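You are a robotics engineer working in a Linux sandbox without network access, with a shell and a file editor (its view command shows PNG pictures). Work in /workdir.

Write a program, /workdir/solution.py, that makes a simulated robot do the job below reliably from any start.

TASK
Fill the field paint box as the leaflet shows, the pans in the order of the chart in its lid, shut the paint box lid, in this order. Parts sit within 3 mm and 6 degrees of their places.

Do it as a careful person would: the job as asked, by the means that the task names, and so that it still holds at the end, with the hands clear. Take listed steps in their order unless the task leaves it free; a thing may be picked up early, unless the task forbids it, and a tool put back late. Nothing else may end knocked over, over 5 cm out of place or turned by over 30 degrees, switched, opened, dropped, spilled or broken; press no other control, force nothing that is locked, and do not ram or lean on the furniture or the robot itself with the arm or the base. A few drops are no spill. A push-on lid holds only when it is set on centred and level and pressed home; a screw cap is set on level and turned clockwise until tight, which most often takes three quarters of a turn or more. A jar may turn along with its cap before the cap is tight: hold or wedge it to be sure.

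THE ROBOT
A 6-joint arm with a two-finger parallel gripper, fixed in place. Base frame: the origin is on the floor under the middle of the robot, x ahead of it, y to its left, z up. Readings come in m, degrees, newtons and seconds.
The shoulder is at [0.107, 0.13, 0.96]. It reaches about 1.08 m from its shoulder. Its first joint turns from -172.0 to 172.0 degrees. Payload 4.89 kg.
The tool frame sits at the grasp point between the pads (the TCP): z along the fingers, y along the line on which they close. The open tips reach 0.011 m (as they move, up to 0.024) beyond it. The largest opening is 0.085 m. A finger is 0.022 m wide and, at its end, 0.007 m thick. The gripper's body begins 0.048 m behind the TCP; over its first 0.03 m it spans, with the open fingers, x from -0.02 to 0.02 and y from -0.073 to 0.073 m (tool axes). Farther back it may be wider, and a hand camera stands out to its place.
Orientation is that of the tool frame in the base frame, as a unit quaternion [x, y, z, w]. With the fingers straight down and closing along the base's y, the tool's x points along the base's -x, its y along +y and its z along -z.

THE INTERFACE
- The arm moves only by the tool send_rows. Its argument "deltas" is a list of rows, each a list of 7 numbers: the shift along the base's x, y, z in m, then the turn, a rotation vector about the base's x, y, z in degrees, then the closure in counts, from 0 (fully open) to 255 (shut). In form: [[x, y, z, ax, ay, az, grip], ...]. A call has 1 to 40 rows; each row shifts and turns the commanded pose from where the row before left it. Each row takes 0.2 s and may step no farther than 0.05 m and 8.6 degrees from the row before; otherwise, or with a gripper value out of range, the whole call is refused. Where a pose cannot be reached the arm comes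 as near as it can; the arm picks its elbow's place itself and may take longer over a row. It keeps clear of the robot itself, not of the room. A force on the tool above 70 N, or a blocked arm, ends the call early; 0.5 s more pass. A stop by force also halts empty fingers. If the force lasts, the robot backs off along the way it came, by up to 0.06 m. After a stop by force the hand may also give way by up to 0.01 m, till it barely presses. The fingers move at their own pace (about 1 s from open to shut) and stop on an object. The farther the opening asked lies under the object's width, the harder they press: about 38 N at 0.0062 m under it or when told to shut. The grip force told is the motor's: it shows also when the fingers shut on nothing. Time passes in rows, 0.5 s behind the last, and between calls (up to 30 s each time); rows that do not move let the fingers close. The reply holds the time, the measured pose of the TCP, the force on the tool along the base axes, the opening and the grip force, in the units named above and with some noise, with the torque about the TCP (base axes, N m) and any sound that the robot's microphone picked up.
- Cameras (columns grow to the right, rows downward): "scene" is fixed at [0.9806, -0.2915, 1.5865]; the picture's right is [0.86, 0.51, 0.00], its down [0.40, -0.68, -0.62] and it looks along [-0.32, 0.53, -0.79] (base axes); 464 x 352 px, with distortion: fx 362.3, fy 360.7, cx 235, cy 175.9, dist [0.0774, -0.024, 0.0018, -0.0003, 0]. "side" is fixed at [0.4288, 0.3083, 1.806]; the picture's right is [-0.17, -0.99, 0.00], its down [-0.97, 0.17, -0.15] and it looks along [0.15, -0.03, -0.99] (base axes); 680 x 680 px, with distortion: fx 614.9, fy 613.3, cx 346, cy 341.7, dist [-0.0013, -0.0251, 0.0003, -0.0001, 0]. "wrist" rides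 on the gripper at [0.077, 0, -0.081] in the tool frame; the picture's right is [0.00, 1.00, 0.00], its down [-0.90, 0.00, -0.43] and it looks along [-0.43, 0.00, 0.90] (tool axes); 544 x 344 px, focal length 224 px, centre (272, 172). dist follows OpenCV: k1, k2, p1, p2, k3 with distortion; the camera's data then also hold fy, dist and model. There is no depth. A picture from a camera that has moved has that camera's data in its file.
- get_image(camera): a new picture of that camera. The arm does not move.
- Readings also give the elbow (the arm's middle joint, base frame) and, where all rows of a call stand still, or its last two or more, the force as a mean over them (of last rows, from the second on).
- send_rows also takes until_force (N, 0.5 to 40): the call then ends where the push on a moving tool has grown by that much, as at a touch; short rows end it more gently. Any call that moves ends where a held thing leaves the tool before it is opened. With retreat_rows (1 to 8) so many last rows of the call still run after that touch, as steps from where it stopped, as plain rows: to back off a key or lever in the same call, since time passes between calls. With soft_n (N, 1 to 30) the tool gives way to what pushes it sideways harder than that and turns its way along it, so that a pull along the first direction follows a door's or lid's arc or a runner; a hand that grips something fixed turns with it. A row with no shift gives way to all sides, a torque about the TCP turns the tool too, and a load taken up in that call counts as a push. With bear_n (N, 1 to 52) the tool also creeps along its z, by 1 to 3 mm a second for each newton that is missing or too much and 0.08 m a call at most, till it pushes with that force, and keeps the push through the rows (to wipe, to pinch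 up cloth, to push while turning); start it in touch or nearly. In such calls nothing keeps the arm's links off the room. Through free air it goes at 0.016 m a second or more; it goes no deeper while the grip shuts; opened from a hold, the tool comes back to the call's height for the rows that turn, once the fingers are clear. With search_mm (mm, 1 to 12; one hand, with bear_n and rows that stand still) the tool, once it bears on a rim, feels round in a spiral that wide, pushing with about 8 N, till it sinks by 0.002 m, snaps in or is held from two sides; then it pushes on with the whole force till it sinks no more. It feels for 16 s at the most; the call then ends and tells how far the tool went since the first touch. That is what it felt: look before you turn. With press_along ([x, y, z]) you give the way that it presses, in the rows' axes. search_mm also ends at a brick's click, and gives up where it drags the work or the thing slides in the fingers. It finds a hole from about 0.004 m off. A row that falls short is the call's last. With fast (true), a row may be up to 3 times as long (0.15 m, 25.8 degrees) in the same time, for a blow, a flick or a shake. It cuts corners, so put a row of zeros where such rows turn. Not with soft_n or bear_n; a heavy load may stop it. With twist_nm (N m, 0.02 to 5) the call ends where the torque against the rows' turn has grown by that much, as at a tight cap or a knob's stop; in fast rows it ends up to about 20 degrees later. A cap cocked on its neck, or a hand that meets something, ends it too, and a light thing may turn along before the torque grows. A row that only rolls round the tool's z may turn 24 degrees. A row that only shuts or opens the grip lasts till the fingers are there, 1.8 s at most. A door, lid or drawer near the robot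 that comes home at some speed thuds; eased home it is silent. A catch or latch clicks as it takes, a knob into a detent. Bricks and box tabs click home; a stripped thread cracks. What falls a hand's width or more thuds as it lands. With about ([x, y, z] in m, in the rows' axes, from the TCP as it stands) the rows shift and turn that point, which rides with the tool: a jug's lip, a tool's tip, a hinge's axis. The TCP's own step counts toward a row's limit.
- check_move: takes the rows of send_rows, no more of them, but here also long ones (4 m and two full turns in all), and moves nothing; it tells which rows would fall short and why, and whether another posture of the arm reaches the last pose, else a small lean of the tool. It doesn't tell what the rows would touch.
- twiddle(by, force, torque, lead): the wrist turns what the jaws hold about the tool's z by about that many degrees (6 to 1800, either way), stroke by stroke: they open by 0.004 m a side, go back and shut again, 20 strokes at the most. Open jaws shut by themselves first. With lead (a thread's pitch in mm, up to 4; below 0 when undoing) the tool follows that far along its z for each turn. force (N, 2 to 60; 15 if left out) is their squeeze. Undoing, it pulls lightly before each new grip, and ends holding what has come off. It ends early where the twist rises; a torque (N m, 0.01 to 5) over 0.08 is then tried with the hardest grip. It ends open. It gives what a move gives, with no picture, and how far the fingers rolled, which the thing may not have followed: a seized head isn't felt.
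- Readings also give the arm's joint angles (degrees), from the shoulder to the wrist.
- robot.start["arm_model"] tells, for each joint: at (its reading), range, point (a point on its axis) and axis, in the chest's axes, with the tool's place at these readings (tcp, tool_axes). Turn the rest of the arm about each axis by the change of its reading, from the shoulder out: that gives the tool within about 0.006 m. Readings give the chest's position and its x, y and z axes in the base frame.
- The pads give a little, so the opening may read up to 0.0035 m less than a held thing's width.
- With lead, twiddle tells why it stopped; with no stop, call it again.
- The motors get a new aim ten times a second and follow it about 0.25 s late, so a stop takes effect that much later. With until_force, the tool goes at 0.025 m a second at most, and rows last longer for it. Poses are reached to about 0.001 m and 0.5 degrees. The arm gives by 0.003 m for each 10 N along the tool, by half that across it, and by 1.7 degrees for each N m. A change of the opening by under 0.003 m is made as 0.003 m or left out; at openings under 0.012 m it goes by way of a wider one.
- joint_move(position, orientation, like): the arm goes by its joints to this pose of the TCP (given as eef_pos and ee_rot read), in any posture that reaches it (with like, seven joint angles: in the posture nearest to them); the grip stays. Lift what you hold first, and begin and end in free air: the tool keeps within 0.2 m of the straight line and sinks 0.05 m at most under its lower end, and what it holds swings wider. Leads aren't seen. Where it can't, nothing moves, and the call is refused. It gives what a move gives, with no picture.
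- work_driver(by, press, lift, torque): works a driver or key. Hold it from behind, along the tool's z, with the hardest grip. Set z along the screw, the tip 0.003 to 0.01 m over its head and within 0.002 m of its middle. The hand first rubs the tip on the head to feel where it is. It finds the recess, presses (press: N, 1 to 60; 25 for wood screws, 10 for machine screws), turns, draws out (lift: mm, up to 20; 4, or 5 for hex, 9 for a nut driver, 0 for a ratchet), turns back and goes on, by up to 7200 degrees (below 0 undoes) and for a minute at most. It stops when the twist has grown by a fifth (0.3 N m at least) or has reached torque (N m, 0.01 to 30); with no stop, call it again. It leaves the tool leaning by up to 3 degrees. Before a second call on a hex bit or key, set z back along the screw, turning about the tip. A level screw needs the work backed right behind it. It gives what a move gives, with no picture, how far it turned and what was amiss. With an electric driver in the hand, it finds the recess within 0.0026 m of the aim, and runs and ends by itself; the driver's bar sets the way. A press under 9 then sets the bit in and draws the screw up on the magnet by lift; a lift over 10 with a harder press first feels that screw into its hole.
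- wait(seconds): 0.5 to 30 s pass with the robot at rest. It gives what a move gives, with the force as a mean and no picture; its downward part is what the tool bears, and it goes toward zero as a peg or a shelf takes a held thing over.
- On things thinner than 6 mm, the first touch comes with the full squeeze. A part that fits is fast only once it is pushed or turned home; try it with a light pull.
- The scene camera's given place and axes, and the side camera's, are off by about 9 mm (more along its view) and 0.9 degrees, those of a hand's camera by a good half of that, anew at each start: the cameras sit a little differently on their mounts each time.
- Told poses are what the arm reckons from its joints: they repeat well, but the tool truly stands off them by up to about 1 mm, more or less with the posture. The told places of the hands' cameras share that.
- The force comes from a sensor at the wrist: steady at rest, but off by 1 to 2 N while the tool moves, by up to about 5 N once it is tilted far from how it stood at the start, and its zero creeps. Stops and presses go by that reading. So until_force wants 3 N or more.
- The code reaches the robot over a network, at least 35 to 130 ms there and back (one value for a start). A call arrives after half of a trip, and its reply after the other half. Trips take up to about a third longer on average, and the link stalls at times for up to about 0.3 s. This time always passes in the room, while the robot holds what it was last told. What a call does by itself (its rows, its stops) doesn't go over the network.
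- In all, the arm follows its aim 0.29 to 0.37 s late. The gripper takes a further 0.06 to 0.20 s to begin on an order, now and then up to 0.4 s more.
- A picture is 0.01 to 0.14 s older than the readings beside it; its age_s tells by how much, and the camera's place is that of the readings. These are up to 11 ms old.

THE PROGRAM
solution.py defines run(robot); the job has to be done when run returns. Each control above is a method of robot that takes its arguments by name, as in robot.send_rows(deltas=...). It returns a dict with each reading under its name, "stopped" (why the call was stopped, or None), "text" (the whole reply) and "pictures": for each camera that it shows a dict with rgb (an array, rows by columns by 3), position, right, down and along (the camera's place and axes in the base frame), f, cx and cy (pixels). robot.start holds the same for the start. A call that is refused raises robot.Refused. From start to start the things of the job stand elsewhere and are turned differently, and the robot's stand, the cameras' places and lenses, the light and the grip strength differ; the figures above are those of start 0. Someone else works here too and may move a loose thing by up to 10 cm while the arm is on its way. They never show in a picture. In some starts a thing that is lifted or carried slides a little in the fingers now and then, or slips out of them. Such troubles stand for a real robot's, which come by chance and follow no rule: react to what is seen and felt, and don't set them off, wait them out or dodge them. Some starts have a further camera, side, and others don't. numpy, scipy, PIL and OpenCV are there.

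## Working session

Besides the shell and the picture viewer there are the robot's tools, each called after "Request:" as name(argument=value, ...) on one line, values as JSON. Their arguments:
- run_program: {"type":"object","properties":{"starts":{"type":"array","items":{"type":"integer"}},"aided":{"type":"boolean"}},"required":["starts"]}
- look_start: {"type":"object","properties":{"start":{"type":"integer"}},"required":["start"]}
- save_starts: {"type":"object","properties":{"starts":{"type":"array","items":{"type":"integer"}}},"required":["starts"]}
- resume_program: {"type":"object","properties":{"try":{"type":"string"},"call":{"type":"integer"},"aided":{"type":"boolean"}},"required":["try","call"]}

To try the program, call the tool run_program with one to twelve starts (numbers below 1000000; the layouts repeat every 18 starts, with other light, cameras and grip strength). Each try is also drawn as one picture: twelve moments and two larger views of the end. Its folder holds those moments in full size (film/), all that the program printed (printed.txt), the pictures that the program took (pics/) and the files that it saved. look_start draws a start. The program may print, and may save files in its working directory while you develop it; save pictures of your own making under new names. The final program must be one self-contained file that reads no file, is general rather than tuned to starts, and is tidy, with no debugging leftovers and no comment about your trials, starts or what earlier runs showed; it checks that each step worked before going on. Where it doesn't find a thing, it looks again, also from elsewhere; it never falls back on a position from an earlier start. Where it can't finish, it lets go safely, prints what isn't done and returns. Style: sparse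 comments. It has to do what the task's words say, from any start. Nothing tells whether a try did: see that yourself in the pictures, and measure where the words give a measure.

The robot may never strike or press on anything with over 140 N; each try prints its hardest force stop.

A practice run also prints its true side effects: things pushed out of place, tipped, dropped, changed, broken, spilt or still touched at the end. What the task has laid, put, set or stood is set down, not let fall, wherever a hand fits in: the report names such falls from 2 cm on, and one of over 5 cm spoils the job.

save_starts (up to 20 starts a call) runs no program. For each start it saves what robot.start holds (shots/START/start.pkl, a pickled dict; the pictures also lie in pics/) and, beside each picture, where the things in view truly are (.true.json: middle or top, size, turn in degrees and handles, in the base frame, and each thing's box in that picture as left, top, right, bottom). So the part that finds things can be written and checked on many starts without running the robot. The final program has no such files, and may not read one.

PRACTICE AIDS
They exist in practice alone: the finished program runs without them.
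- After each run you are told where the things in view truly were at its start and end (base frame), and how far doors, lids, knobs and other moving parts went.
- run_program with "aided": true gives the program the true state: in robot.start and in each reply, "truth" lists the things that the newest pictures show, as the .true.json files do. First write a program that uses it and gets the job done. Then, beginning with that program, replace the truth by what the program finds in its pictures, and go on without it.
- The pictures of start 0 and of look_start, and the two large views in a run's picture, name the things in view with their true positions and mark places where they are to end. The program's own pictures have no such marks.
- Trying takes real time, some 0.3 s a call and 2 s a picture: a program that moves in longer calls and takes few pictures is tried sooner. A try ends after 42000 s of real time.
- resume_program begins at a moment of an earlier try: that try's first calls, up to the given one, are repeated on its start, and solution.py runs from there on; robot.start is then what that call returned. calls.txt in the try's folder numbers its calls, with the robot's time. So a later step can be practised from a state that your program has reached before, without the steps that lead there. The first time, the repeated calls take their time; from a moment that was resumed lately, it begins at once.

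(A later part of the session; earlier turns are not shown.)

```bash
cd /workdir && cat src/p4_things.py
```

```text
# ---------------------------------------------------------------- the loose things

Grip = collections.namedtuple("Grip", "T width cost")
FROM_ABOVE = turn(Y, 180)


def grip_at(T, width, pitch, depth, offset=0.0, cost=0.0):
    """The jaws close along T's y; the tips, pitched from T's z, pass its origin by depth."""
    return Grip(T @ turn(Y, pitch) @ shift(offset, 0, depth - tip_reach(width)), width, cost)


class Thing:
    """A loose part.

    rise is how high its frame is over a level support. drops are the heights from which it may
    be let go, and lead is how far it then slides back. tremor is the shift and the turn in the
    fingers that a view cannot tell from none.
    """

    name, half, rise, sure, squeeze = "", np.zeros(3), 0.0, 0.7, 3.0
    slack, reaches = (6, 6, 5, 12, 12, 12), (5, 3, 2)
    alike = [np.eye(4), turn(Z, 180)]
    drops, entry, lead = (0.6, 1.2, 2.0, 3.0), BOX_TOP - BOX_FLOOR, 0.0
    colour, skews, tremor = None, False, (1.2, 4.0)

    def __init__(self, T):
        self.T, self.fit, self.seen, self.eye = T, 0.0, 0, None
        self.level = self.held = self.stowed = False

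    @property
    def at(self):
        return self.T[:3, 3]

    @property
    def in_box(self):
        return max(abs(self.at[:2]) - (BOX_X, BOX_Y)) < 0

    @property
    def lowest(self):
        return lowest(self.blocks())

    @property
    def merit(self):
        return self.fit + 0.04 * min(self.seen, 3) + 0.04 * self.level

    @property
    def solids(self):
        return [Block(np.eye(4), self.half)]

    def blocks(self):
        return moved(self.solids, self.T)

    def refine(self, views, screens, slack=None, reaches=None, axes=np.eye(4)):
        """Fit the pose to the views that show it; fit then tells how well they agree."""
        views = [v for v in views if self.held or v.sees(self.at + 0.5 * self.half.max() * RING, screens).mean() > 0.4]
        views = sorted(views, key=lambda v: norm(v.eye - self.at))[:4]
        views = [v for v in views if norm(v.eye - self.at) < max(400, 1.3 * norm(views[0].eye - self.at))]
        self.fit, self.seen, self.level = 0.0, len(views), False
        if views:
            self.eye, T, back = views[0].eye, self.T, inv(self.T)
            cameras, pivot = [inv(v.pose) for v in views], frame(self.at, *axes[:3, :3].T)
            items = [(v, self.shape(apply(back, v.eye)), moved(screens, back), not self.held) for v in views]

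            def place(x):
                self.T = pivot @ twist(x) @ inv(pivot) @ T
                return [camera @ self.T for camera in cameras]

            slack = slack or np.multiply(self.slack, (1, 1, 0.15 if len(views) == 1 else 1, 1, 1, 1))
            found = align(place, items, slack, reaches or self.reaches)[1]
            self.fit = share(found, 0.5 * len(items[0][1].points))
        return self

    def gauge(self, view, screens, seat):
        """Measure where it lies in its seat."""
        self.refine([view], screens, (3, 3, 0.1, 1, 1, 4))

    def view_cost(self, direction, earlier):
        """How little a view from that direction adds to those from the earlier ones."""
        return sum(3 * max(0, 35 - between(direction, e)) for e in earlier)

    def misfit(self, goal):
        """How far, and by what angle, it is from that pose."""
        return norm(self.at - goal[:3, 3]), min(norm(rotvec(inv(goal) @ self.T @ A)) for A in self.alike)

    def check(self, views, screens):
        """Whether its colours bear out what its edges say."""
        return True

    def lying(self):
        """The nearest level attitude, and its height over the support."""
        return swing(self.T[:3, 2], Z) @ attitude(self.T), self.rise

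    def rest_on(self, levels, views, screens):
        """Take it to lie flat on one of these levels, unless the views say otherwise."""
        R, rise = self.lying()
        z, tilt = min(levels, key=lambda z: abs(z + rise - self.at[2])) + rise, norm(rotvec(R @ inv(self.T)))
        if self.eye is not None and abs(z - self.at[2]) < 9 and tilt < 18:
            other, ray = copy.copy(self), self.at - self.eye
            other.T = shift(*self.at + ray * (z - self.at[2]) / ray[2]) @ R
            other.refine(views, screens, (4, 4, 0.05, 0.02, 0.02, 8), (3, 2))
            if other.fit > self.fit - (0.12 if abs(z - self.at[2]) < 2.5 and tilt < 8 else 0.04):
                self.T, self.fit, self.level = other.T, other.fit, True
        return self

    def restings(self):
        """The ways to set it down for a new grip, the most useful first."""
        return [shift(z=self.rise)]

    def faces_gripped(self):
        return [(FROM_ABOVE, 2 * self.half[1]), (turn(Z, 90) @ FROM_ABOVE, 2 * self.half[0])]

    def loose_grips(self):
        """Grips by two opposite faces, from any side, rated by how much the pads cover."""
        grips = []
        for T, width in self.faces_gripped():
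            face = Block(np.eye(4), abs(self.half @ abs(T[:3, :3])) * (1, 0, 1)).skin(1.5)
            for pitch, depth, offset in itertools.product(range(0, 360, 5), (4.5, 2, -1, -4), (0, 4, -4)):
                x, _, z = apply(turn(Y, -pitch), face).T
                area = 2.0 * ((abs(x - offset) < PAD_HALF) & (z < depth)).sum()
                if area > 45:
                    grips += [grip_at(T @ turn(Z, side), width, sign * pitch, depth, sign * offset, 2500 / area)
                              for side, sign in ((0, 1), (180, -1))]
        return grips


class Holder(Thing):
    name, half, solids, squeeze = "pan holder", np.array([*HOLDER_HALF, 0]), HOLDER.blocks, 4.0
    slack, reaches, sure = (8, 8, 5, 2, 2, 4), (8, 5, 3, 2), 0.6
    alike, drops, tremor = [np.eye(4)], (0.3,), (0.5, 0.7)
    place = shift(-23.3, 12.3, BOX_FLOOR)

    def shape(self, eye):
        return HOLDER

    @classmethod
    def guesses(cls, view, top, levels):
        white = np.where(abs(top["yellow"] - 100) < 17, top["white"], np.nan)
        for factor in (1.5, 2, 2.6) if np.isfinite(white).any() else ():
            mask = ndimage.binary_closing(white > factor * np.nanpercentile(white, 35), iterations=3)
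            for at, yaw in blobs(mask, (150, 185), (105, 140), 40):
                yield cls(flat(*at, wrap(yaw, 180)))

    def grips(self):
        rib = shift(z=CELL_TOP + 1.5) @ FROM_ABOVE
        return [grip_at(rib @ turn(Z, side), 2 * RIB_HALF[1], pitch, -corner_dip(pitch), cost=2 * abs(pitch))
                for side in (0, 180) for pitch in (0, 10, -10, 20, -20)]

    loose_grips = grips


class Cup(Thing):
    name, half, rise, squeeze = "water cup", np.array([18.0, 18.0, 9.0]), 9.0, 2.5
    slack, sure = (5, 5, 5, 10, 10, 0.01), 0.55
    rim = Shape([ring(18.0, 9.0), ring(16.6, 9.0, bright=False)], swells=True)
    solids = [Block(turn(Z, a), (17.4, 4.7, 9)) for a in range(0, 180, 30)]
    alike = [turn(Z, a) for a in range(0, 360, 15)]
    place = shift(83.1, 42.4, BOX_FLOOR + rise)

    def shape(self, eye):
        return self.rim

    @classmethod
    def guesses(cls, view, top, levels):
        for z in (7, 13, 19):
            white = np.log(view.from_above(z, ())["white"] + 4)
            white = np.float32(np.where(np.isfinite(top["white"] + white), white, 0))
            ridge = np.minimum(cv2.morphologyEx(white, cv2.MORPH_TOPHAT, np.ones((5, 5))), 0.2)
            arcs = [sum(np.roll(ridge, np.int32(np.round(p[:2] / GRID_STEP)), (0, 1)) for p in arc)
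                    for arc in np.split(ring(17.3, 0, count=32), 4)]
            merit = (np.min(arcs, 0) + np.mean(arcs, 0)) / (16 * 0.2)
            peaks = np.argwhere((merit == ndimage.maximum_filter(merit, 25)) & (merit > 0.3))
            for v, u in sorted(peaks, key=lambda p: -merit[tuple(p)])[:3]:
                yield cls(shift(*GRID[v, u, :2], z - cls.rise))

    def misfit(self, goal):
        return norm(self.at - goal[:3, 3]), between(self.T[:3, 2], Z)

    def grips(self):
        return [grip_at(A @ FROM_ABOVE, 36, 0, -3.0) for A in self.alike]

    def loose_grips(self):
        return [grip_at(FROM_ABOVE, 36, pitch, depth, cost=10 - depth)
                for pitch in range(-45, 46, 15) for depth in (3, 0, -3)]


class Sponge(Thing):
    name, half, rise, squeeze = "sponge", np.array([17.0, 22.0, 8.5]), 8.5, 12.0
    reaches, skews = (7, 5, 3, 2), True
    rounding = 2 * unit(Block(np.eye(4), (1, 1, 1)).skin(1))
    hull = (Block(np.eye(4), half - 2).corners()[:, None] + rounding).reshape(-1, 3)
    place = shift(83.1, -17.8, BOX_FLOOR + rise)

    def shape(self, eye):
        return Shape([hull_edges(self.hull, eye)], channel="yellow", swells=True, play=1.5)

    @classmethod
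    def guesses(cls, view, top, levels):
        for at, yaw in blobs(top["yellow"] > 148, (36, 68), (27, 56)):
            tilts = [0 * X] + [18 * d for d in (X, -X, Y, -Y)] * (len(levels(at)) > 1)
            for tilt, z, quarter in itertools.product(tilts, levels(at), (90, 0)):
                centre = view.on_level(view.project(at), z + cls.rise + 0.15 * norm(tilt))[0]
                yield cls(shift(*centre) @ turn(tilt) @ turn(Z, yaw + quarter))

    def grips(self):
        return [grip_at(A @ FROM_ABOVE, 44, pitch, 0.5 - corner_dip(pitch), cost=abs(pitch))
                for A in self.alike for pitch in (0, 12, -12)]


class Rod(Thing):
    """A round thing along x. Its bay is too narrow for the fingers, so it is let go at the rim.

    waists are the places to grip it, each with its width. crest is where a finger tip
    presses on it to nudge it, and gearing how much farther the tip then has to go sideways.
    """

    drops, entry = (7.0, 8.0, 8.5, 9.0, 10.0, 11.0, 12.0), 15.0
    waists, crest, gearing = [], np.zeros(3), 1.0

    def rest_on(self, levels, views, screens):
        return self

    def misfit(self, goal):
        return norm(self.at - goal[:3, 3]), between(self.T[:3, 0], goal[:3, 0])

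    def in_bay(self, seat):
        return (abs(self.at - seat[:3, 3]) < (9, 7, 8)).all() and self.misfit(seat)[1] < 12

    def view_cost(self, direction, earlier):
        return super().view_cost(direction, earlier) + 80 * abs(direction @ self.T[:3, 0])

    def restings(self):
        return [shift(z=self.rise) @ turn(X, roll) for roll in (0, 20, -20, 40, -40, 60, -60)]

    def rod_grips(self, waists, rolls, pitches, depths):
        return [grip_at(shift(x) @ turn(X, roll) @ FROM_ABOVE @ turn(Z, side), girth, pitch,
                        depth - 0.8 * corner_dip(min(abs(pitch), 24)), cost=abs(pitch) + 0.3 * abs(x) - depth)
                for (x, girth), roll, pitch, depth, side in itertools.product(waists, rolls, pitches, depths, (0, 180))]

    def grips(self):
        return self.rod_grips(self.waists[:1], [0], (0, 12, -12), [2.0])

    def loose_grips(self):
        return self.rod_grips(self.waists, range(-90, 91, 10), range(-48, 49, 8), (4.0, 2.0))


class Brush(Rod):
    """Its red half lies towards -x."""

    name, half, rise = "brush", np.array([55.5, 5.5, 5.5]), 5.5
    waists, crest, gearing = [(x, 11.0) for x in (0, 22, -22, 42, -42)], np.array([0, 0, 5.5]), 2.0
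    slack, sure = (6, 6, 5, 3, 3, 6), 0.55
    alike = [turn(X, a) for a in range(-50, 51, 10)]
    solids = [Block(turn(X, a), (55.5, 5.1, 2.1)) for a in range(0, 180, 45)]
    place = shift(-44.0, -60.2, BOX_FLOOR + rise)

    def shape(self, eye):
        red, channel = (1, "warm") if self.in_box else (-1, "white")
        return rod_shape([(-55.2, 4.2, 4.2, red), (-53, 5.5, 5.5, red), (0, 5.5, 5.5, 2), (53, 5.5, 5.5, 2),
                          (55.2, 4.2, 4.2, 0)], eye, channel)

    def gauge(self, view, screens, seat):
        """Its flanks mirror the bay's walls, so go by the middle of each half and by their joint."""
        xs, ys = np.arange(-48, 48, 0.5), np.arange(-10, 10.1, 0.25)
        points = apply(seat, np.stack(np.meshgrid(xs, ys, 0), -1)[:, :, 0])
        warm, middles = np.sqrt(sample(view.channels["warm"], view.project(points))), []
        for half in (xs < -10, xs > 10):
            profile = np.median(warm[:, half], 1)
            weight = np.clip((profile - profile.min()) / np.ptp(profile) - 0.3, 0, 0.25)
            runs = ndimage.label(weight)[0]
            weight *= runs == runs[np.argmax(ndimage.uniform_filter1d(profile, 30) * (weight > 0))]
            middles.append(ys @ weight / weight.sum())
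        crest = np.sqrt(sample(view.channels["white"], view.project(points + self.rise * Z)))
        crest = crest[abs(ys - np.mean(middles)) < 2].mean(0)
        joint = xs[np.argmax(ndimage.gaussian_filter1d(crest, 2, order=1) * (abs(xs) < 8))]
        self.T = seat @ flat(joint, np.mean(middles), 0, bearing((58, middles[1] - middles[0])))
        red, metal = (view.colours(apply(self.T, [(s * x, 0, 3) for x in range(8, 50, 4)])) for s in (-1, 1))
        self.fit = np.mean((red[:, 0] > 1.4 * red[:, 1]) & (metal[:, 1] > 2 * red[:, 1]))

    @classmethod
    def guesses(cls, view, top, levels):
        for at, yaw in blobs(top["red"] > 132, (42, 68), (6, 20)):
            for z in (*levels(at), 5.5):
                T = flat(*view.on_level(view.project(at), z + cls.rise)[0], yaw)
                ends = [apply(T, [(s * x, y, 2) for x in range(33, 78, 4) for y in (-2, 0, 2, 9, -9)]) for s in (1, -1)]
                ends = [np.log(view.colours(e).min(1) + 3).reshape(-1, 5) for e in ends]
                shine = [np.median(e[:, :3].max(1) - e[:, 3:].mean(1)) for e in ends]
                yield cls(T @ turn(Z, 180 * (shine[1] > shine[0])) @ shift(27.7))


class Tube(Rod):
    """Its cap lies towards +x."""

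    name, half, rise, squeeze = "paint tube", np.array([35.5, 8.5, 7.0]), 6.0, 2.5
    waists, crest, lead = [(10, 14.0), (27, 12.6)], np.array([0, 0, 6.8]), 1.4
    slack, reaches, sure = (6, 6, 5, 20, 20, 8), (6, 4, 3, 2), 0.6
    alike = [np.eye(4), turn(X, 180)]
    solids = [Block.span((-35.5, -5), (-8.5, 8.5), (-4, 4))]
    solids += [Block(shift(15) @ turn(X, a), (20.5, 6.5, 2.7)) for a in range(0, 180, 45)]
    place = shift(62.5, -60.2, BOX_FLOOR + rise)

    def shape(self, eye):
        dark = 0 if self.in_box else -1
        return rod_shape([(-35.3, 8.7, 1, 1), (-19.8, 8.2, 3, dark), (18.4, 6.4, 6.4, 1), (21, 6.3, 6.3, dark),
                          (35.6, 6.3, 6.3, 0)], eye)

    def check(self, views, screens):
        view = min(views, key=lambda v: norm(v.eye - self.eye))
        tail, body, cap = (np.median(view.colours(apply(self.T, [(x + d, 0, 0) for d in (-3, 0, 3)])), 0)
                           for x in (-28, 0, 28))
        return body[2] > 1.3 * body[0] and tail.min() > 2 * max(body.min(), cap.min())

    def loose_grips(self):
        lengthwise = itertools.product((90, -90), range(-90, 91, 10), (4, 2, 0), (0, 5, -5, 10, -10, 12, -12))
        return super().loose_grips() + [
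            grip_at(turn(Z, side) @ FROM_ABOVE, 2 * self.half[0], pitch, depth, offset, 35 + abs(offset) - depth)
            for side, pitch, depth, offset in lengthwise]

    @classmethod
    def guesses(cls, view, top, levels):
        blue = np.maximum(top["red"], top["yellow"] - 2)
        for at, yaw in (b for limit in (86, 79) for b in blobs(blue < limit, (30, 58), (8, 24), 5)):
            for roll, z, end in itertools.product((0, 50, -50), levels(at), (0, 180)):
                centre = view.on_level(view.project(at), z + cls.rise)[0]
                yield cls(flat(*centre, yaw + end) @ turn(Y, -3) @ turn(X, roll))


class Pan(Thing):
    """Its paint lies towards +z. colour is its place in the chart, once its tone has been seen."""

    name, half, rise, sure = "paint pan", PAN_HALF, PAN_HALF[2], 0.72
    slack, reaches, drops = (4, 4, 4, 12, 12, 12), (3, 2, 2), (0.6, 1.2, 1.8, 2.4, 3.0, 3.6)
    entry = CELL_TOP - PLATE
    faces = [frame(PAN_HALF * n, u, np.cross(n, u), n) for n, u in ((Z, X), (-Z, X), (X, Z), (-X, Z), (Y, Z), (-Y, Z))]
    sizes = [abs(PAN_HALF @ abs(f[:3, :2])) for f in faces]
    rims = [np.vstack(outline(f, *s, step=2.2, trim=2)) for f, s in zip(faces, sizes)]
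    paint = np.vstack(outline(faces[0], *sizes[0] - PAN_RIM - 0.1, bright=False, step=2.2, trim=2))
    hull = np.array([c - 0.5 * np.sign(c) * (1, 1, 0) * (c[2] < 0) for c in Block(np.eye(4), half).corners()])
    tone, skews, tremor = None, True, (0.5, 8.0)

    @property
    def upper_face(self):
        return int(np.argmax([self.T[2, :3] @ f[:3, 2] + 0.35 * (i == 0) for i, f in enumerate(self.faces)]))

    def shape(self, eye):
        i = self.upper_face
        if self.held:
            # In the hand's shadow, the rim round the paint is too faint.
            rows = hull_edges(self.hull, eye, signed=False)
            return Shape([self.paint, rows[rows[:, 2] < self.half[2] - 0.1]] if eye[2] > 15 else [rows])
        return Shape([self.rims[i]] + [self.paint] * (i == 0), swells=i == 0)

    def lying(self):
        face = self.faces[self.upper_face]
        return swing(self.T[:3, :3] @ face[:3, 2], Z) @ attitude(self.T), norm(face[:3, 3])

    def view_cost(self, direction, earlier):
        cost = super().view_cost(direction, earlier)
        return cost + 60 * (1 - abs(direction @ self.T[:3, 2])) * (self.upper_face > 1)

    def face_colours(self, i, views, screens):
        """From each view of a face: the colour of its middle, of its rim and of what lies round it."""
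        T, size = self.T @ self.faces[i], self.sizes[i]
        middle = apply(T, Block(np.eye(4), (*0.5 * size, 0)).skin(3))
        borders = [apply(T, np.vstack(outline(np.eye(4), *size + d))[:, :3]) for d in (-PAN_RIM / 2, 4)]
        return [(np.median(v.colours(middle), 0), *[np.percentile(v.colours(b), 60, axis=0) for b in borders])
                for v in views if unit(v.eye - self.at) @ T[:3, 2] > 0.35 and v.sees(middle, screens).all()
                and norm(v.eye - self.at) < 1.5 * norm(self.eye - self.at)]

    def check(self, views, screens):
        i = self.upper_face
        seen = self.face_colours(i, views, screens)
        plain = [is_neutral(middle) and middle.min() > 0.85 * rim.min() for middle, rim, _ in seen]
        bright = [max(middle.min(), rim.min()) > 1.2 * ground.min() for middle, rim, ground in seen]
        if not seen or np.mean(bright) < 0.4 or (np.mean(plain) > 0.5) == (i == 0):
            return False
        if i == 0:
            self.tone = np.median([tone_of(middle, rim.max(), 0.035) for middle, rim, _ in seen], 0)
        elif i > 1:
            self.turn_to_paint(np.median([middle.mean() for middle, _, _ in seen]), views, screens)
        return True

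    def turn_to_paint(self, white, views, screens):
        """On its side, tell the paint from the bottom by its stronger or darker colour."""
        signs = []
        for i in (0, 1):
            tones = [tone_of(middle, white, 0.01) for middle, _, _ in self.face_colours(i, views, screens)]
            signs.append(np.median([max(norm(t[:2]) - 0.6, -1.15 - t[2]) for t in tones]) if tones else 0.0)
        if signs[1] > signs[0]:
            self.T = self.T @ turn(self.faces[self.upper_face][:3, 2], 180)

    @classmethod
    def guesses(cls, view, top, levels):
        guesses = []
        for quad in patches(view):
            centre = quad.mean(0)
            at = view.on_level(centre, GRID_HEIGHT)[0]
            v, u = np.int32((at[1::-1] - GRID[0, 0, 1::-1]) / GRID_STEP)
            if not (0 <= v < len(GRID) and 0 <= u < len(GRID[0]) and np.isfinite(top["white"][v, u])):
                continue
            middles = (quad + np.roll(quad, 1, 0)) / 2 - centre
            white = sample(view.channels["white"], [centre + middles * (1 + d / (norm(middles, axis=1) + 0.1))[:, None]
                                                    for d in (-2.5, 0.8, 1.6, 2.4, 3.2)])
            neutral, kinds = is_neutral(view.colours(at)[0]), []
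            if not neutral or (white[1:].max(0) > 1.15 * white[0]).sum() >= 3:
                kinds += [(0, cls.sizes[0] - PAN_RIM / 2)]
            if neutral and (white[1:].min(0) < 0.8 * white[0]).sum() >= 3:
                kinds += [(i, cls.sizes[i]) for i in (1, 2, 4)]
            for (i, size), z in itertools.product(kinds, {*levels(at), np.mean(levels(at))}):
                for misfit, T in face_poses(view, quad, size, z + 2 * norm(cls.faces[i][:3, 3])):
                    guesses.append((misfit, T @ inv(cls.faces[i])))
        return [cls(T) for _, T in sorted(guesses, key=lambda g: g[0])]

    def grips(self):
        return [grip_at(A @ FROM_ABOVE, 30, 0, -1.5) for A in self.alike]

    def faces_gripped(self):
        return super().faces_gripped() + [(turn(X, 90), 2 * self.half[2])]

    def restings(self):
        return [shift(z=norm(self.faces[i][:3, 3])) @ attitude(inv(self.faces[i])) for i in (0, 2, 3, 4, 5, 1)]


KINDS = (Holder, Sponge, Brush, Tube, Cup, Pan)
```

```bash
cd /workdir && cat src/p8_hand.py
```

```text
# ---------------------------------------------------------------- picking up and setting down

STEEPEST, RELEASE, HOVER, LEAST_LIFT = 66.0, 3.6, 15.0, 12.0
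STAGES = [(s * x, y) for s in (-1, 1) for x in range(170, 291, 30) for y in range(-100, 51, 30)]
NUDGES = [(0, 0), (-0.8, 0), (0.8, 0), (0, -0.8), (0, 0.8), (-1.6, 0), (1.6, 0)]
BENDS = sorted(itertools.product((0, 12, -12, 25, -25, 38, -38), (0, 5, -5, 10, -10)),
               key=lambda bend: abs(bend[0]) + 3 * abs(bend[1]))
ATTITUDES = np.array([tool_pose((0, 0, 0), yaw, pitch) @ turn(Z, spin)
                      for yaw in range(0, 360, 10) for pitch in range(0, 66, 5) for spin in range(0, 360, 30)])
DRAG_LENGTH, DRAG_HEIGHT = 35.0, 7.0
SLIDING, IN_FINGERS = (3, 3, 0.05, 0.02, 0.02, 4), (0.3, 2, 2, 4, 1, 1)

Pick = collections.namedtuple("Pick", "T up rise opening cost")
Transfer = collections.namedtuple("Transfer", "grip pick stage")


class Hand:
    """Plans and makes the transfer of one thing, to its seat or to a stage for a new grip."""

    def __init__(self, bench):
        self.bench, self.arm, self.plan = bench, bench.arm, bench.plan
        self.hold = self.bias = self.taken_at = self.way_back = self.width = self.widths = None
        self.blocked, self.drawn = [], []

    def effort(self, T):
        stretch, _, roll, _ = self.arm.solve(T)
        return 0.1 * lean(T) + 400 * max(0, stretch[0] - 0.975) + 0.2 * max(0, abs(roll[0]) - 150)

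    def way_in(self, thing, T, width):
        """How the fingers can get round the thing to pose T, and away with it; or None."""
        plan, skip = self.plan, [thing]
        if lean(T) > STEEPEST or not self.arm.reaches(T)[0] or plan.room(T, width, skip=skip, fingers=0.5)[0] < 0:
            return None
        load = moved(thing.blocks(), inv(T))
        lift = plan.hover(T, CARRY_HEIGHT, width, load)[2, 3] - T[2, 3]
        ups = [unit(Z - T[2, 1] * T[:3, 1])]
        ups += [-T[:3, 2], unit(ups[0] - T[:3, 2])] * bool(between(ups[0], -T[:3, 2]) > 5)
        for height, up, extra in itertools.product((max(lift, 20), LEAST_LIFT), ups, (16, 10, 6)):
            path = np.array([shift(*d * up / up[2]) @ T for d in np.linspace(0, height, 6)])
            if self.arm.reaches(path, STRETCHED).all():
                room = plan.room(path, width + extra, skip=skip, fingers=0.5).min()
                if room > 0 and plan.room(path[2:], width, load, skip, -0.5).min() > 0:
                    cost = self.effort(T) - 0.4 * extra - 2 * min(room, 3) + 20 * (height == LEAST_LIFT)
                    return Pick(T, up, height / up[2], width + extra, cost)
        return None

    def way_out(self, thing, goal, hold, width, drops, margin=0.3):
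        """The cost of letting go over the goal, and the lowest tool pose for it; or None."""
        for drop in drops:
            T = shift(z=drop) @ goal @ inv(hold)
            path = np.array([shift(z=z) @ T for z in (0, 5, 10, 20, 30)])
            if lean(T) > STEEPEST or not self.arm.reaches(path).all():
                return None
            room = min(self.plan.room(path, gap, skip=[thing], fingers=margin, body=2).min()
                       for gap in (width, width + RELEASE))
            if room > 0:
                return self.effort(T) + 2 * drop - 3 * min(room, 2), T
        return None

    def has_routes(self, thing, grip, pick, goal):
        above, load = shift(*pick.rise * pick.up) @ pick.T, moved(thing.solids, inv(grip.T))
        over = self.plan.hover(shift(z=HOVER + thing.drops[-1]) @ goal @ grip.T, 21, grip.width, load)
        return (self.plan.route(above, over, grip.width, load, [thing]) is not None
                and self.plan.course(above, pick.opening) is not None)

    def to_seat(self, thing):
        seat, options = self.bench.seat(thing), []
        for grip in thing.grips():
            out = self.way_out(thing, seat, inv(grip.T), grip.width, thing.drops)
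            if out:
                cost = grip.cost + out[0] + 0.02 * norm((out[1] @ self.arm.rig.mount)[:2, 3])
                options += [(cost + 0.3 * lean(thing.T @ A @ grip.T), grip, A) for A in thing.alike]
        roll_now, found = self.arm.solve(self.arm.aimed)[2][0], []
        for cost, grip, A in sorted(options, key=lambda o: o[0]):
            pick = self.way_in(thing, thing.T @ A @ grip.T, grip.width) if len(found) < 24 else None
            if pick:
                rolls = self.arm.solve([pick.T, seat @ grip.T])[2]
                cost += pick.cost + 0.01 * (abs(rolls[0] - roll_now) + abs(rolls[1] - rolls[0]))
                found.append((cost, grip, pick))
        return next((Transfer(grip, pick, None) for _, grip, pick in sorted(found, key=lambda f: f[0])[:5]
                     if self.has_routes(thing, grip, pick, seat)), None)

    def stages(self, thing):
        """Free spots on the mat, best first."""
        others = [b for b in self.bench.obstacles([thing]) if b.corners()[:, 2].max() > 1]
        spots = np.array([(x, y, 5.0) for x, y in STAGES])
        free = np.min([b.distance(spots) for b in others], 0) - norm(thing.half[:2])
        costs = 0.03 * norm(spots - thing.at, axis=1) - np.minimum(free, 45)
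        costs += sum(60 * (norm(spots[:, :2] - spot, axis=1) < 45) for spot in self.blocked)
        costs += 600 * np.maximum(0, self.arm.solve([tool_pose(p + 40 * Z, 0) for p in spots])[0] - 0.93)
        return [spots[i, :2] for i in np.argsort(costs) if free[i] > 6][:6]

    def stage_for(self, thing, resting, spots, hold, width, origin):
        """Where, and turned which way, the thing can be set down in that resting pose; or None."""
        def cost(S):
            return self.effort(S @ inv(hold)) + 0.03 * norm(rotvec(S @ inv(origin @ hold)))

        for spot in spots:
            for stage in sorted((flat(*spot, 0, yaw) @ resting for yaw in range(0, 360, 30)), key=cost):
                if self.way_out(thing, stage, hold, width, Thing.drops) and self.handy(thing, stage):
                    return stage
        return None

    def reachable_grips(self, thing, grips, skew=0, roll=0, way=0 * X):
        """Those grips that have room, with the hand so far askew and the thing shifted that way; each with its pose."""
        upwards, found, T = thing.lying()[0][2, :3], [], shift(*way) @ thing.T
        for width in {g.width for g in grips}:
            some = [g for g in grips if g.width == width and (45 + 9 * abs(roll)) * g.cost < 2500]
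            poses = np.reshape([T @ turn(upwards, skew) @ turn(np.cross(upwards, g.T[:3, 1]), roll) @ g.T
                                for g in some], (-1, 4, 4))
            near = np.flatnonzero(self.arm.reaches(poses)) if some else []
            if len(near):
                room = self.plan.room(poses[near], width + 6, skip=[thing], fingers=0.5)
                found += [(some[i], poses[i]) for i in near[room > 0]]
        return found

    def to_stage(self, thing):
        """A transfer to a free spot on the mat, from where the thing is nearer to being stowed."""
        spots, loose = self.stages(thing), [g for g in thing.loose_grips() if lean(thing.T @ g.T) < STEEPEST]
        for bend in BENDS if thing.skews else BENDS[:1]:
            reachable = self.reachable_grips(thing, loose, *bend)
            for resting in thing.restings():
                options = [(g.cost + 0.006 * (lean(T) ** 2 + lean(resting @ g.T) ** 2), g, T) for g, T in reachable
                           if lean(resting @ g.T) < STEEPEST - 2]
                tries = 0
                for _, grip, T in sorted(options, key=lambda o: o[0]):
                    if any(bend):
                        grip = grip._replace(width=2 * thing.half @ abs(T[:3, 1] @ thing.T[:3, :3]))
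                    hand = moved(finger_blocks(grip.width) + HAND_BODY, resting @ grip.T)
                    pick = lowest(hand) > -1 and self.way_in(thing, T, grip.width)
                    if pick:
                        stage = self.stage_for(thing, resting, spots, inv(grip.T), grip.width, T)
                        if stage is not None and self.has_routes(thing, grip, pick, stage):
                            return Transfer(grip, pick, stage)
                        tries += 1
                        if tries == 4:
                            break
        return None

    def handy(self, thing, stage):
        """Whether the next grip will have room there."""
        there = type(thing)(stage)
        if type(thing) is Pan and there.upper_face:
            return True
        level = shift(*there.at) @ there.lying()[0]
        poses = np.array([level @ A @ g.T for g in thing.grips()[:2] for A in thing.alike[:12]])
        return (self.arm.reaches(poses, 0.985)
                & (self.plan.room(poses, thing.grips()[0].width + 16, skip=[thing]) > 0)).any()

    def take(self, thing, transfer, views):
        """Check that the thing is still there, grip it and lift it."""
        arm, pick, screens = self.arm, transfer.pick, self.bench.screens()
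        if not self.plan.travel(shift(*pick.rise * pick.up) @ pick.T, pick.opening):
            raise Trouble("there is no way to it")
        view, again = arm.look(), copy.copy(thing)
        if not thing.level:
            again.refine([view, *views], screens, (2, 2, 2, 2, 2, 2))
        again.refine([view], screens, SLIDING)
        log("pregrasp", again.fit, again.at - thing.at, rotvec(again.T @ inv(thing.T)))
        if again.fit < thing.sure - 0.2 or norm(again.at - thing.at) > 6:
            self.bench.puzzling_views = [view]
            raise Trouble("it is not where it was")
        spin = rotvec(again.T @ inv(thing.T))[2]
        T, thing.T = shift(*again.at) @ turn(Z, spin) @ shift(*-thing.at) @ pick.T, again.T
        self.way_back = shift(*pick.rise * pick.up) @ T
        near = shift(*min(HOVER, pick.rise) * pick.up) @ T
        if not (arm.settle(near, 0.7) and arm.move(T, stride=3, until_force=TOUCH)):
            raise Trouble("the fingers met something")
        self.close_on(thing, transfer.grip.width)
        if not self.holding():
            arm.grip(pick.opening)
            raise Trouble("the grip did not hold")
        thing.held, thing.stowed = True, False
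        self.learn_hold(thing)
        self.taken_at = thing.T
        if not arm.move(self.way_back, stride=8):
            raise Trouble("it could not be lifted")
        self.way_back = None

    def close_on(self, thing, width):
        """Shut the fingers; a thing that is taken askew may turn square to them."""
        arm = self.arm
        across = thing.T[:3, :3].T @ arm.pose[:3, 1]
        square = np.eye(3)[abs(across).argmax()] * np.sign(across)
        least = min(width, 2 * thing.half @ abs(square)) if thing.skews else width
        arm.grip(least - thing.squeeze)
        log("gripped", arm.gap, arm.squeeze, arm.force, width, least)
        self.width, self.widths = width, (max(arm.opening - 1.5, 0.5 * least), width + 3)
        if thing.skews and arm.gap < least + 1.5:
            self.width, thing.T = least, thing.T @ swing(square, across)

    def holding(self):
        return self.arm.squeeze > 1.5 and self.widths[0] < self.arm.gap < self.widths[1]

    def fit_held(self, thing, view, hold, slack, doubt=0.2):
        """The thing's place in the fingers according to the view, or None."""
        tool, other = self.arm.pose, copy.copy(thing)
        other.T = tool @ hold
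        fingers = moved(finger_blocks(self.arm.gap), tool)
        other.refine([view], fingers, slack, (6, 3, 2, 2), turn(Z, bearing(tool[:3, 1])))
        log("held", other.fit, (inv(tool) @ other.T - hold)[:3, 3], rotvec(inv(tool) @ other.T @ inv(hold)), self.arm.gap, self.arm.squeeze)
        return inv(tool) @ other.T if other.fit > thing.sure - doubt else None

    def learn_hold(self, thing):
        """Before the thing is lifted, see how it looks in the fingers; slides are judged against that."""
        view, hold = self.arm.look(), inv(self.arm.pose) @ thing.T
        self.hold = shift(y=-hold[1, 3]) @ hold
        shoved = self.fit_held(thing, view, self.hold, (0.3, 3, 0.05, 0.02, 0.02, 1), -0.1)
        if shoved is not None and norm((shoved - self.hold)[:3, 3]) > 1.5:
            self.hold = shoved
        seen = self.fit_held(thing, view, self.hold, IN_FINGERS)
        self.bias = np.eye(4) if seen is None else inv(seen) @ self.hold
        thing.T = self.arm.pose @ self.hold

    def see_held(self, thing):
        """A view in which the thing's place in the fingers is checked."""
        view = self.arm.look()
        if not self.holding():
            raise Trouble("it slipped out")
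        before = self.hold @ inv(self.bias)
        seen = self.fit_held(thing, view, before, IN_FINGERS)
        if seen is not None:
            sight = unit((before - self.arm.rig.mount)[:3, 3])
            change = norm(np.cross((seen - before)[:3, 3], sight)), norm(rotvec(seen @ inv(before)))
            if np.greater(change, thing.tremor).any():
                self.hold = seen @ self.bias
                log("SLID")
        thing.T = self.arm.pose @ self.hold
        return view

    def release_pose(self, thing, grip, stage):
        """The tool's pose for letting go, and the thing's after that. A slight tilt is left to right itself."""
        if stage is None:
            goal, drops = self.bench.seat(thing) @ shift(thing.lead), thing.drops
        else:
            goal, drops = stage, Thing.drops + (4.5, 6.0, 8.0)
        held = goal @ grip.T @ self.hold
        goal = min((goal @ A for A in thing.alike), key=lambda G: norm(rotvec(held @ inv(G))))
        if stage is not None:
            goal = flat(*goal[:3, 3], rotvec(held @ inv(goal))[2]) @ attitude(goal)
        tilt = rotvec(held @ inv(goal)) * (1, 1, 0)
        for margin, allowed in itertools.product((0.3, -0.7, -2), (thing.tremor[1], 10 if stage is None else 25)):
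            G = shift(*goal[:3, 3]) @ turn(unit(tilt), min(norm(tilt), allowed)) @ attitude(goal)
            G = shift(z=lowest(moved(thing.solids, goal)) - lowest(moved(thing.solids, G))) @ G
            out = self.way_out(thing, G, self.hold, self.width, drops, margin)
            if out:
                log("drop", (out[1] @ self.hold)[2, 3] - goal[2, 3], margin, tilt)
                return out[1], goal
        raise Trouble("it sits badly in the fingers")

    def put(self, thing, grip, stage):
        """Carry the held thing to the stage, or else to its seat, lower it and let go."""
        arm, load = self.arm, moved(thing.solids, self.hold)
        T, goal = self.release_pose(thing, grip, stage)
        above = self.plan.hover(shift(z=HOVER) @ T, 21, self.width, load)
        way = self.plan.route(arm.aimed, above, self.width, load)
        if way is None:
            raise Trouble("there is no way to carry it")
        self.plan.follow(way, self.width, load)
        for nudge in NUDGES if stage is None else NUDGES[:1]:
            view = self.see_held(thing)
            if stage is None:
                self.bench.track(view)
            T, goal = self.release_pose(thing, grip, stage)
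            T, entry = shift(*nudge) @ T, thing.entry - ((T @ self.hold)[2, 3] - goal[2, 3])
            self.way_back = shift(z=HOVER) @ T
            if self.lower(T, entry) < (np.clip(entry - 1.5, 1.2, 2.2) if stage is None else 5.5):
                break
            arm.move(self.way_back, above, stride=8)
        else:
            self.blocked.append(goal[:2, 3])
            raise Trouble("it does not go down")
        arm.grip(max(arm.gap, self.width) + RELEASE + 0.6)
        thing.held, thing.T, self.way_back = False, goal, None
        arm.move(shift(z=30) @ T, stride=8)

    def lower(self, T, entry):
        """Go down to T, which lies entry below where the thing may catch. Gives how far above it was held up."""
        arm = self.arm
        touched = not arm.settle(shift(z=max(entry, 0) + 2.5) @ T)
        if not touched:
            arm.move(arm.aimed, rest=4)
            free = arm.force
            touched = not arm.move(T, stride=1.2, rest=5, until_force=TOUCH) or arm.force[2] > free[2] + 2
            log("down", touched, arm.force - free, (arm.pose - T)[:3, 3], entry)
        short = arm.pose[2, 3] - T[2, 3]
        if touched:
            arm.move(shift(z=short + 0.4) @ T)
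        if not self.holding():
            raise Trouble("it slipped out")
        return short * touched

    def stroke(self, T, way, gap, height):
        """From that height over T, press lightly on what lies under the finger tip, and draw it that way."""
        arm = self.arm
        if not self.plan.travel(shift(z=height) @ T, gap):
            raise Trouble("there is no way to it")
        self.way_back = shift(z=height) @ T
        arm.settle(shift(z=4) @ T)
        if any(push > 2.5 for push in arm.creep(T, 2.5, 0.5, 5.5)):
            log("stroke", way, arm.pose[2, 3] - T[2, 3], arm.force, gap, lean(T))
            arm.move(shift(*way) @ arm.aimed, stride=max(0.8, norm(way) / 20), until_force=12)
        arm.move(shift(z=3) @ arm.aimed, stride=0.8)
        arm.move(shift(z=height - 3) @ arm.aimed, stride=8)
        self.way_back = None

    def nudge(self, rod, seat):
        """Roll or draw a rod towards the middle of its bay."""
        off = apply(inv(seat), rod.at)
        way = np.clip(-off[1] * rod.gearing, -8, 8) * Y if abs(off[1]) > abs(off[0]) else -off[0] * X
        start = off * (1, 1, 0) + rod.crest - way / 4
        start[1] = max(start[1], -2.6 - min(way[1], 0))
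        poses = [seat @ tool_pose(start + tip_reach(0) * Z, yaw) for yaw in (0, 180)]
        self.stroke(min(poses, key=lambda T: abs(self.arm.solve(T)[2][0])), way, 0, HOVER + 3)

    def ease(self, poses, gap, thing):
        """For each pose, the least of its margins in room, in reach and in roll."""
        stretch, _, roll, _ = self.arm.solve(poses)
        ease = np.minimum(1000 * (STRETCHED - stretch), ROLL_LIMIT - abs(roll))
        if ease.max() > 0:
            ease[ease > 0] = np.minimum(ease[ease > 0], self.plan.room(poses[ease > 0], gap, skip=[thing]))
        return ease

    def drag_ways(self, thing):
        """The free ways to draw the thing that have not been tried yet, each with its merit."""
        levels, solids = self.bench.levels, moved(thing.blocks(), shift(z=1.5))
        loose = [g for g in thing.loose_grips() if lean(thing.T @ g.T) < STEEPEST]
        tried = [way for start, way in self.drawn if norm(start - thing.at) < 8]
        for way in DRAG_LENGTH * ring(1, 0, count=24)[:, :3]:
            steps = np.array([shift(*k * way) for k in np.linspace(0.25, 1, 4)])
            if (clearance(steps, solids, self.bench.obstacles([thing])).min() > 0
                    and min(levels(thing.at + way)) >= min(levels(thing.at))
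                    and all(between(way, other) > 20 for other in tried)):
                merit = 0.2 * (abs(thing.at[0] + way[0]) - abs(thing.at[0]))
                merit += 4 * np.log1p(len(self.reachable_grips(thing, loose, way=way)))
                # A tip that is drawn across a rod slips off it.
                yield merit - isinstance(thing, Rod) * norm(np.cross(way, thing.T[:3, 0])), way, steps

    def drags(self, thing):
        """The strokes by which one finger tip can draw the thing along, each with its merit."""
        ways = list(self.drag_ways(thing))
        for gap in (WIDEST, WIDEST / 2):
            poses = ATTITUDES.copy()
            corners = poses[:, :3, :3] @ np.vstack([b.corners() for b in finger_blocks(gap)]).T
            tips = corners[np.arange(len(poses)), :, corners[:, 2].argmin(1)]
            poses[:, :3, 3] = thing.at + thing.lying()[1] * Z - tips
            ease = np.minimum(*[self.ease(shift(z=z) @ poses, gap, thing) for z in (0, DRAG_HEIGHT)])
            best = np.argsort(-ease)[:min(300, (ease > 0).sum())]
            for merit, way, steps in ways if len(best) else ():
                at_end = self.ease(shift(*way + DRAG_HEIGHT * Z) @ poses[best], gap, thing)
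                merits = merit + np.minimum(at_end, 12) + np.minimum(ease[best], 6)
                for i in np.argsort(-merits)[:4]:
                    if at_end[i] > 0 and self.ease(steps @ poses[best[i]], gap, thing).min() > 0:
                        yield merits[i], poses[best[i]], way, gap

    def drag(self, thing):
        """Draw a thing that cannot be gripped to where the hand has more room."""
        for _, T, way, gap in sorted(self.drags(thing), key=lambda d: -d[0])[:12:2]:
            if self.plan.course(shift(z=DRAG_HEIGHT) @ T, gap):
                self.drawn.append((thing.at, way))
                self.stroke(T, way, gap, DRAG_HEIGHT)
                thing.T = shift(*way) @ thing.T
                return
        raise Trouble("it cannot be gripped")

    def recover(self):
        """After a failed step: get clear, and set down what is still held."""
        arm, thing = self.arm, next((t for t in self.bench.things if t.held), None)
        for _ in range(4):
            back, self.way_back = self.way_back, None
            arm.move(arm.aimed if back is None else back, stride=8)
            if not (thing and thing.held and self.holding()):
                break
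            with contextlib.suppress(Trouble):
                self.see_held(thing)
                resting = shift(z=thing.lying()[1]) @ thing.lying()[0]
                stage = self.stage_for(thing, resting, self.stages(thing), self.hold, self.width, arm.pose)
                self.put(thing, Grip(inv(self.hold), self.width, 0), self.taken_at if stage is None else stage)
        if thing and thing.held:
            if self.holding():
                self.let_go(thing)
            thing.held, thing.T = False, arm.pose @ self.hold
            thing.T[2, 3] = max(self.bench.levels(thing.at)) + thing.rise
            self.bench.last_seen[type(thing), thing.colour] = thing.at
            self.bench.falls.append(thing.at)
            way = self.plan.route(arm.aimed, self.plan.hover(arm.aimed, 45, arm.gap), arm.gap, skip=[thing])
            arm.move(*way or [arm.aimed], stride=8)

    def let_go(self, thing):
        """Lower the thing onto whatever is below, and open."""
        arm = self.arm
        arm.move(shift(z=-MAT_THICK - lowest(moved(thing.solids, arm.pose @ self.hold))) @ arm.aimed,
                 stride=2, until_force=TOUCH)
        arm.grip(max(arm.gap, self.width) + RELEASE + 0.6)
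```

```bash
cd /workdir && ls runs/025_start1009/pics | grep png | tail -30; tail -110 runs/025_start1009/calls.txt | cut -c1-150
```

```text
585_wrist.png
588_wrist.png
590_wrist.png
593_wrist.png
597_wrist.png
601_wrist.png
610_wrist.png
613_wrist.png
615_wrist.png
618_wrist.png
622_wrist.png
625_wrist.png
632_wrist.png
636_wrist.png
638_wrist.png
641_wrist.png
645_wrist.png
648_wrist.png
656_wrist.png
677_wrist.png
695_wrist.png
697_wrist.png
699_wrist.png
704_wrist.png
708_wrist.png
711_wrist.png
722_wrist.png
724_wrist.png
726_wrist.png
735_wrist.png
601 1354.6 s send_rows
602 1361.4 s send_rows
603 1363.3 s send_rows
604 1365.1 s send_rows
605 1366.8 s send_rows
606 1368.6 s send_rows
607 1370.3 s send_rows
608 1372.0 s send_rows
609 1373.8 s send_rows
610 1375.5 s send_rows
611 1377.3 s send_rows
612 1379.0 s send_rows
613 1380.8 s send_rows
614 1382.5 s send_rows
615 1385.2 s send_rows
616 1387.2 s send_rows
617 1388.7 s send_rows
618 1391.4 s send_rows
619 1394.0 s send_rows
620 1394.0 s get_image
621 1396.7 s send_rows
622 1399.0 s send_rows
623 1401.0 s send_rows
624 1402.7 s send_rows
625 1404.5 s send_rows
626 1406.2 s send_rows
627 1407.9 s send_rows
628 1409.7 s send_rows
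629 1411.4 s send_rows
630 1413.2 s send_rows
631 1414.9 s send_rows
632 1416.6 s send_rows
633 1418.4 s send_rows
634 1420.3 s send_rows
635 1421.8 s send_rows
636 1424.5 s send_rows
637 1427.3 s send_rows
638 1427.3 s get_image
639 1430.2 s send_rows
640 1430.3 s get_image
641 1436.8 s send_rows
642 1436.9 s get_image
643 1441.2 s send_rows
644 1450.0 s send_rows
645 1451.3 s send_rows
646 1451.4 s get_image
647 1453.3 s send_rows
648 1455.5 s send_rows
649 1457.9 s send_rows
650 1458.0 s get_image
651 1460.0 s send_rows
652 1464.6 s send_rows
653 1464.6 s get_image
654 1466.2 s send_rows
655 1468.0 s send_rows
656 1469.7 s send_rows
657 1471.5 s send_rows
658 1473.2 s send_rows
659 1476.4 s send_rows
660 1478.1 s send_rows
661 1480.0 s send_rows
662 1483.0 s send_rows
663 1485.2 s send_rows
664 1485.2 s get_image
665 1487.7 s send_rows
666 1487.8 s get_image
667 1489.9 s send_rows
668 1489.9 s get_image
669 1492.5 s send_rows
670 1495.6 s send_rows
671 1498.6 s send_rows
672 1510.0 s send_rows
673 1512.7 s send_rows
674 1514.3 s send_rows
675 1518.7 s send_rows
676 1520.3 s send_rows
677 1520.3 s get_image
678 1522.5 s send_rows
679 1526.2 s send_rows
680 1528.8 s send_rows
681 1530.5 s send_rows
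682 1532.3 s send_rows
683 1534.0 s send_rows
684 1535.8 s send_rows
685 1537.5 s send_rows
686 1539.2 s send_rows
687 1541.0 s send_rows
688 1542.7 s send_rows
689 1544.5 s send_rows
690 1546.2 s send_rows
691 1547.9 s send_rows
692 1549.7 s send_rows
693 1551.4 s send_rows
694 1553.2 s send_rows
695 1554.9 s send_rows
696 1556.6 s send_rows
697 1558.4 s send_rows
698 1560.3 s send_rows
699 1562.1 s send_rows
700 1563.8 s send_rows
701 1565.5 s send_rows
702 1567.3 s send_rows
703 1569.0 s send_rows
704 1570.8 s send_rows
705 1572.5 s send_rows
706 1574.3 s send_rows
707 1576.0 s send_rows
708 1577.8 s send_rows
709 1579.5 s send_rows
710 1581.4 s send_rows
```

```bash
cd /workdir && cat sheet.py; python3 -c "
from PIL import Image
ids=[597,601,610,613,615,618,622,625,632,636,638,641]
W,H=544,344
S=Image.new('RGB',(W*3,H*4))
from PIL import ImageDraw
for k,i in enumerate(ids):
    im=Image.open(f'runs/025_start1009/pics/{i}_wrist.png').convert('RGB'); ImageDraw.Draw(im).text((4,4),str(i),fill=(255,255,0))
    S.paste(im,(k%3*W,k//3*H))
S.save('v/a.png')
"
```

```text
import sys,pickle,cv2,numpy as np
def load(f):
    if f.endswith('.pkl'):
        o=pickle.load(open(f,'rb')); return list(o['pictures'].values())[0]['rgb'][:,:,::-1]
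    return cv2.imread(f)
if __name__=='__main__':
    out,n,sc=sys.argv[1],int(sys.argv[2]),float(sys.argv[3])
    l=[]
    for f in sys.argv[4:]:
        im=cv2.resize(load(f),None,fx=sc,fy=sc,interpolation=cv2.INTER_CUBIC if sc>1 else cv2.INTER_AREA)
        if l: im=cv2.resize(im,l[0].shape[1::-1])
        cv2.putText(im,f.split('/')[-1][:-4],(3,14),0,0.5,(0,255,255),1); l.append(im)
    while len(l)%n: l.append(np.zeros_like(l[0]))
    cv2.imwrite(out,np.vstack([np.hstack(l[i:i+n]) for i in range(0,len(l),n)]))
```

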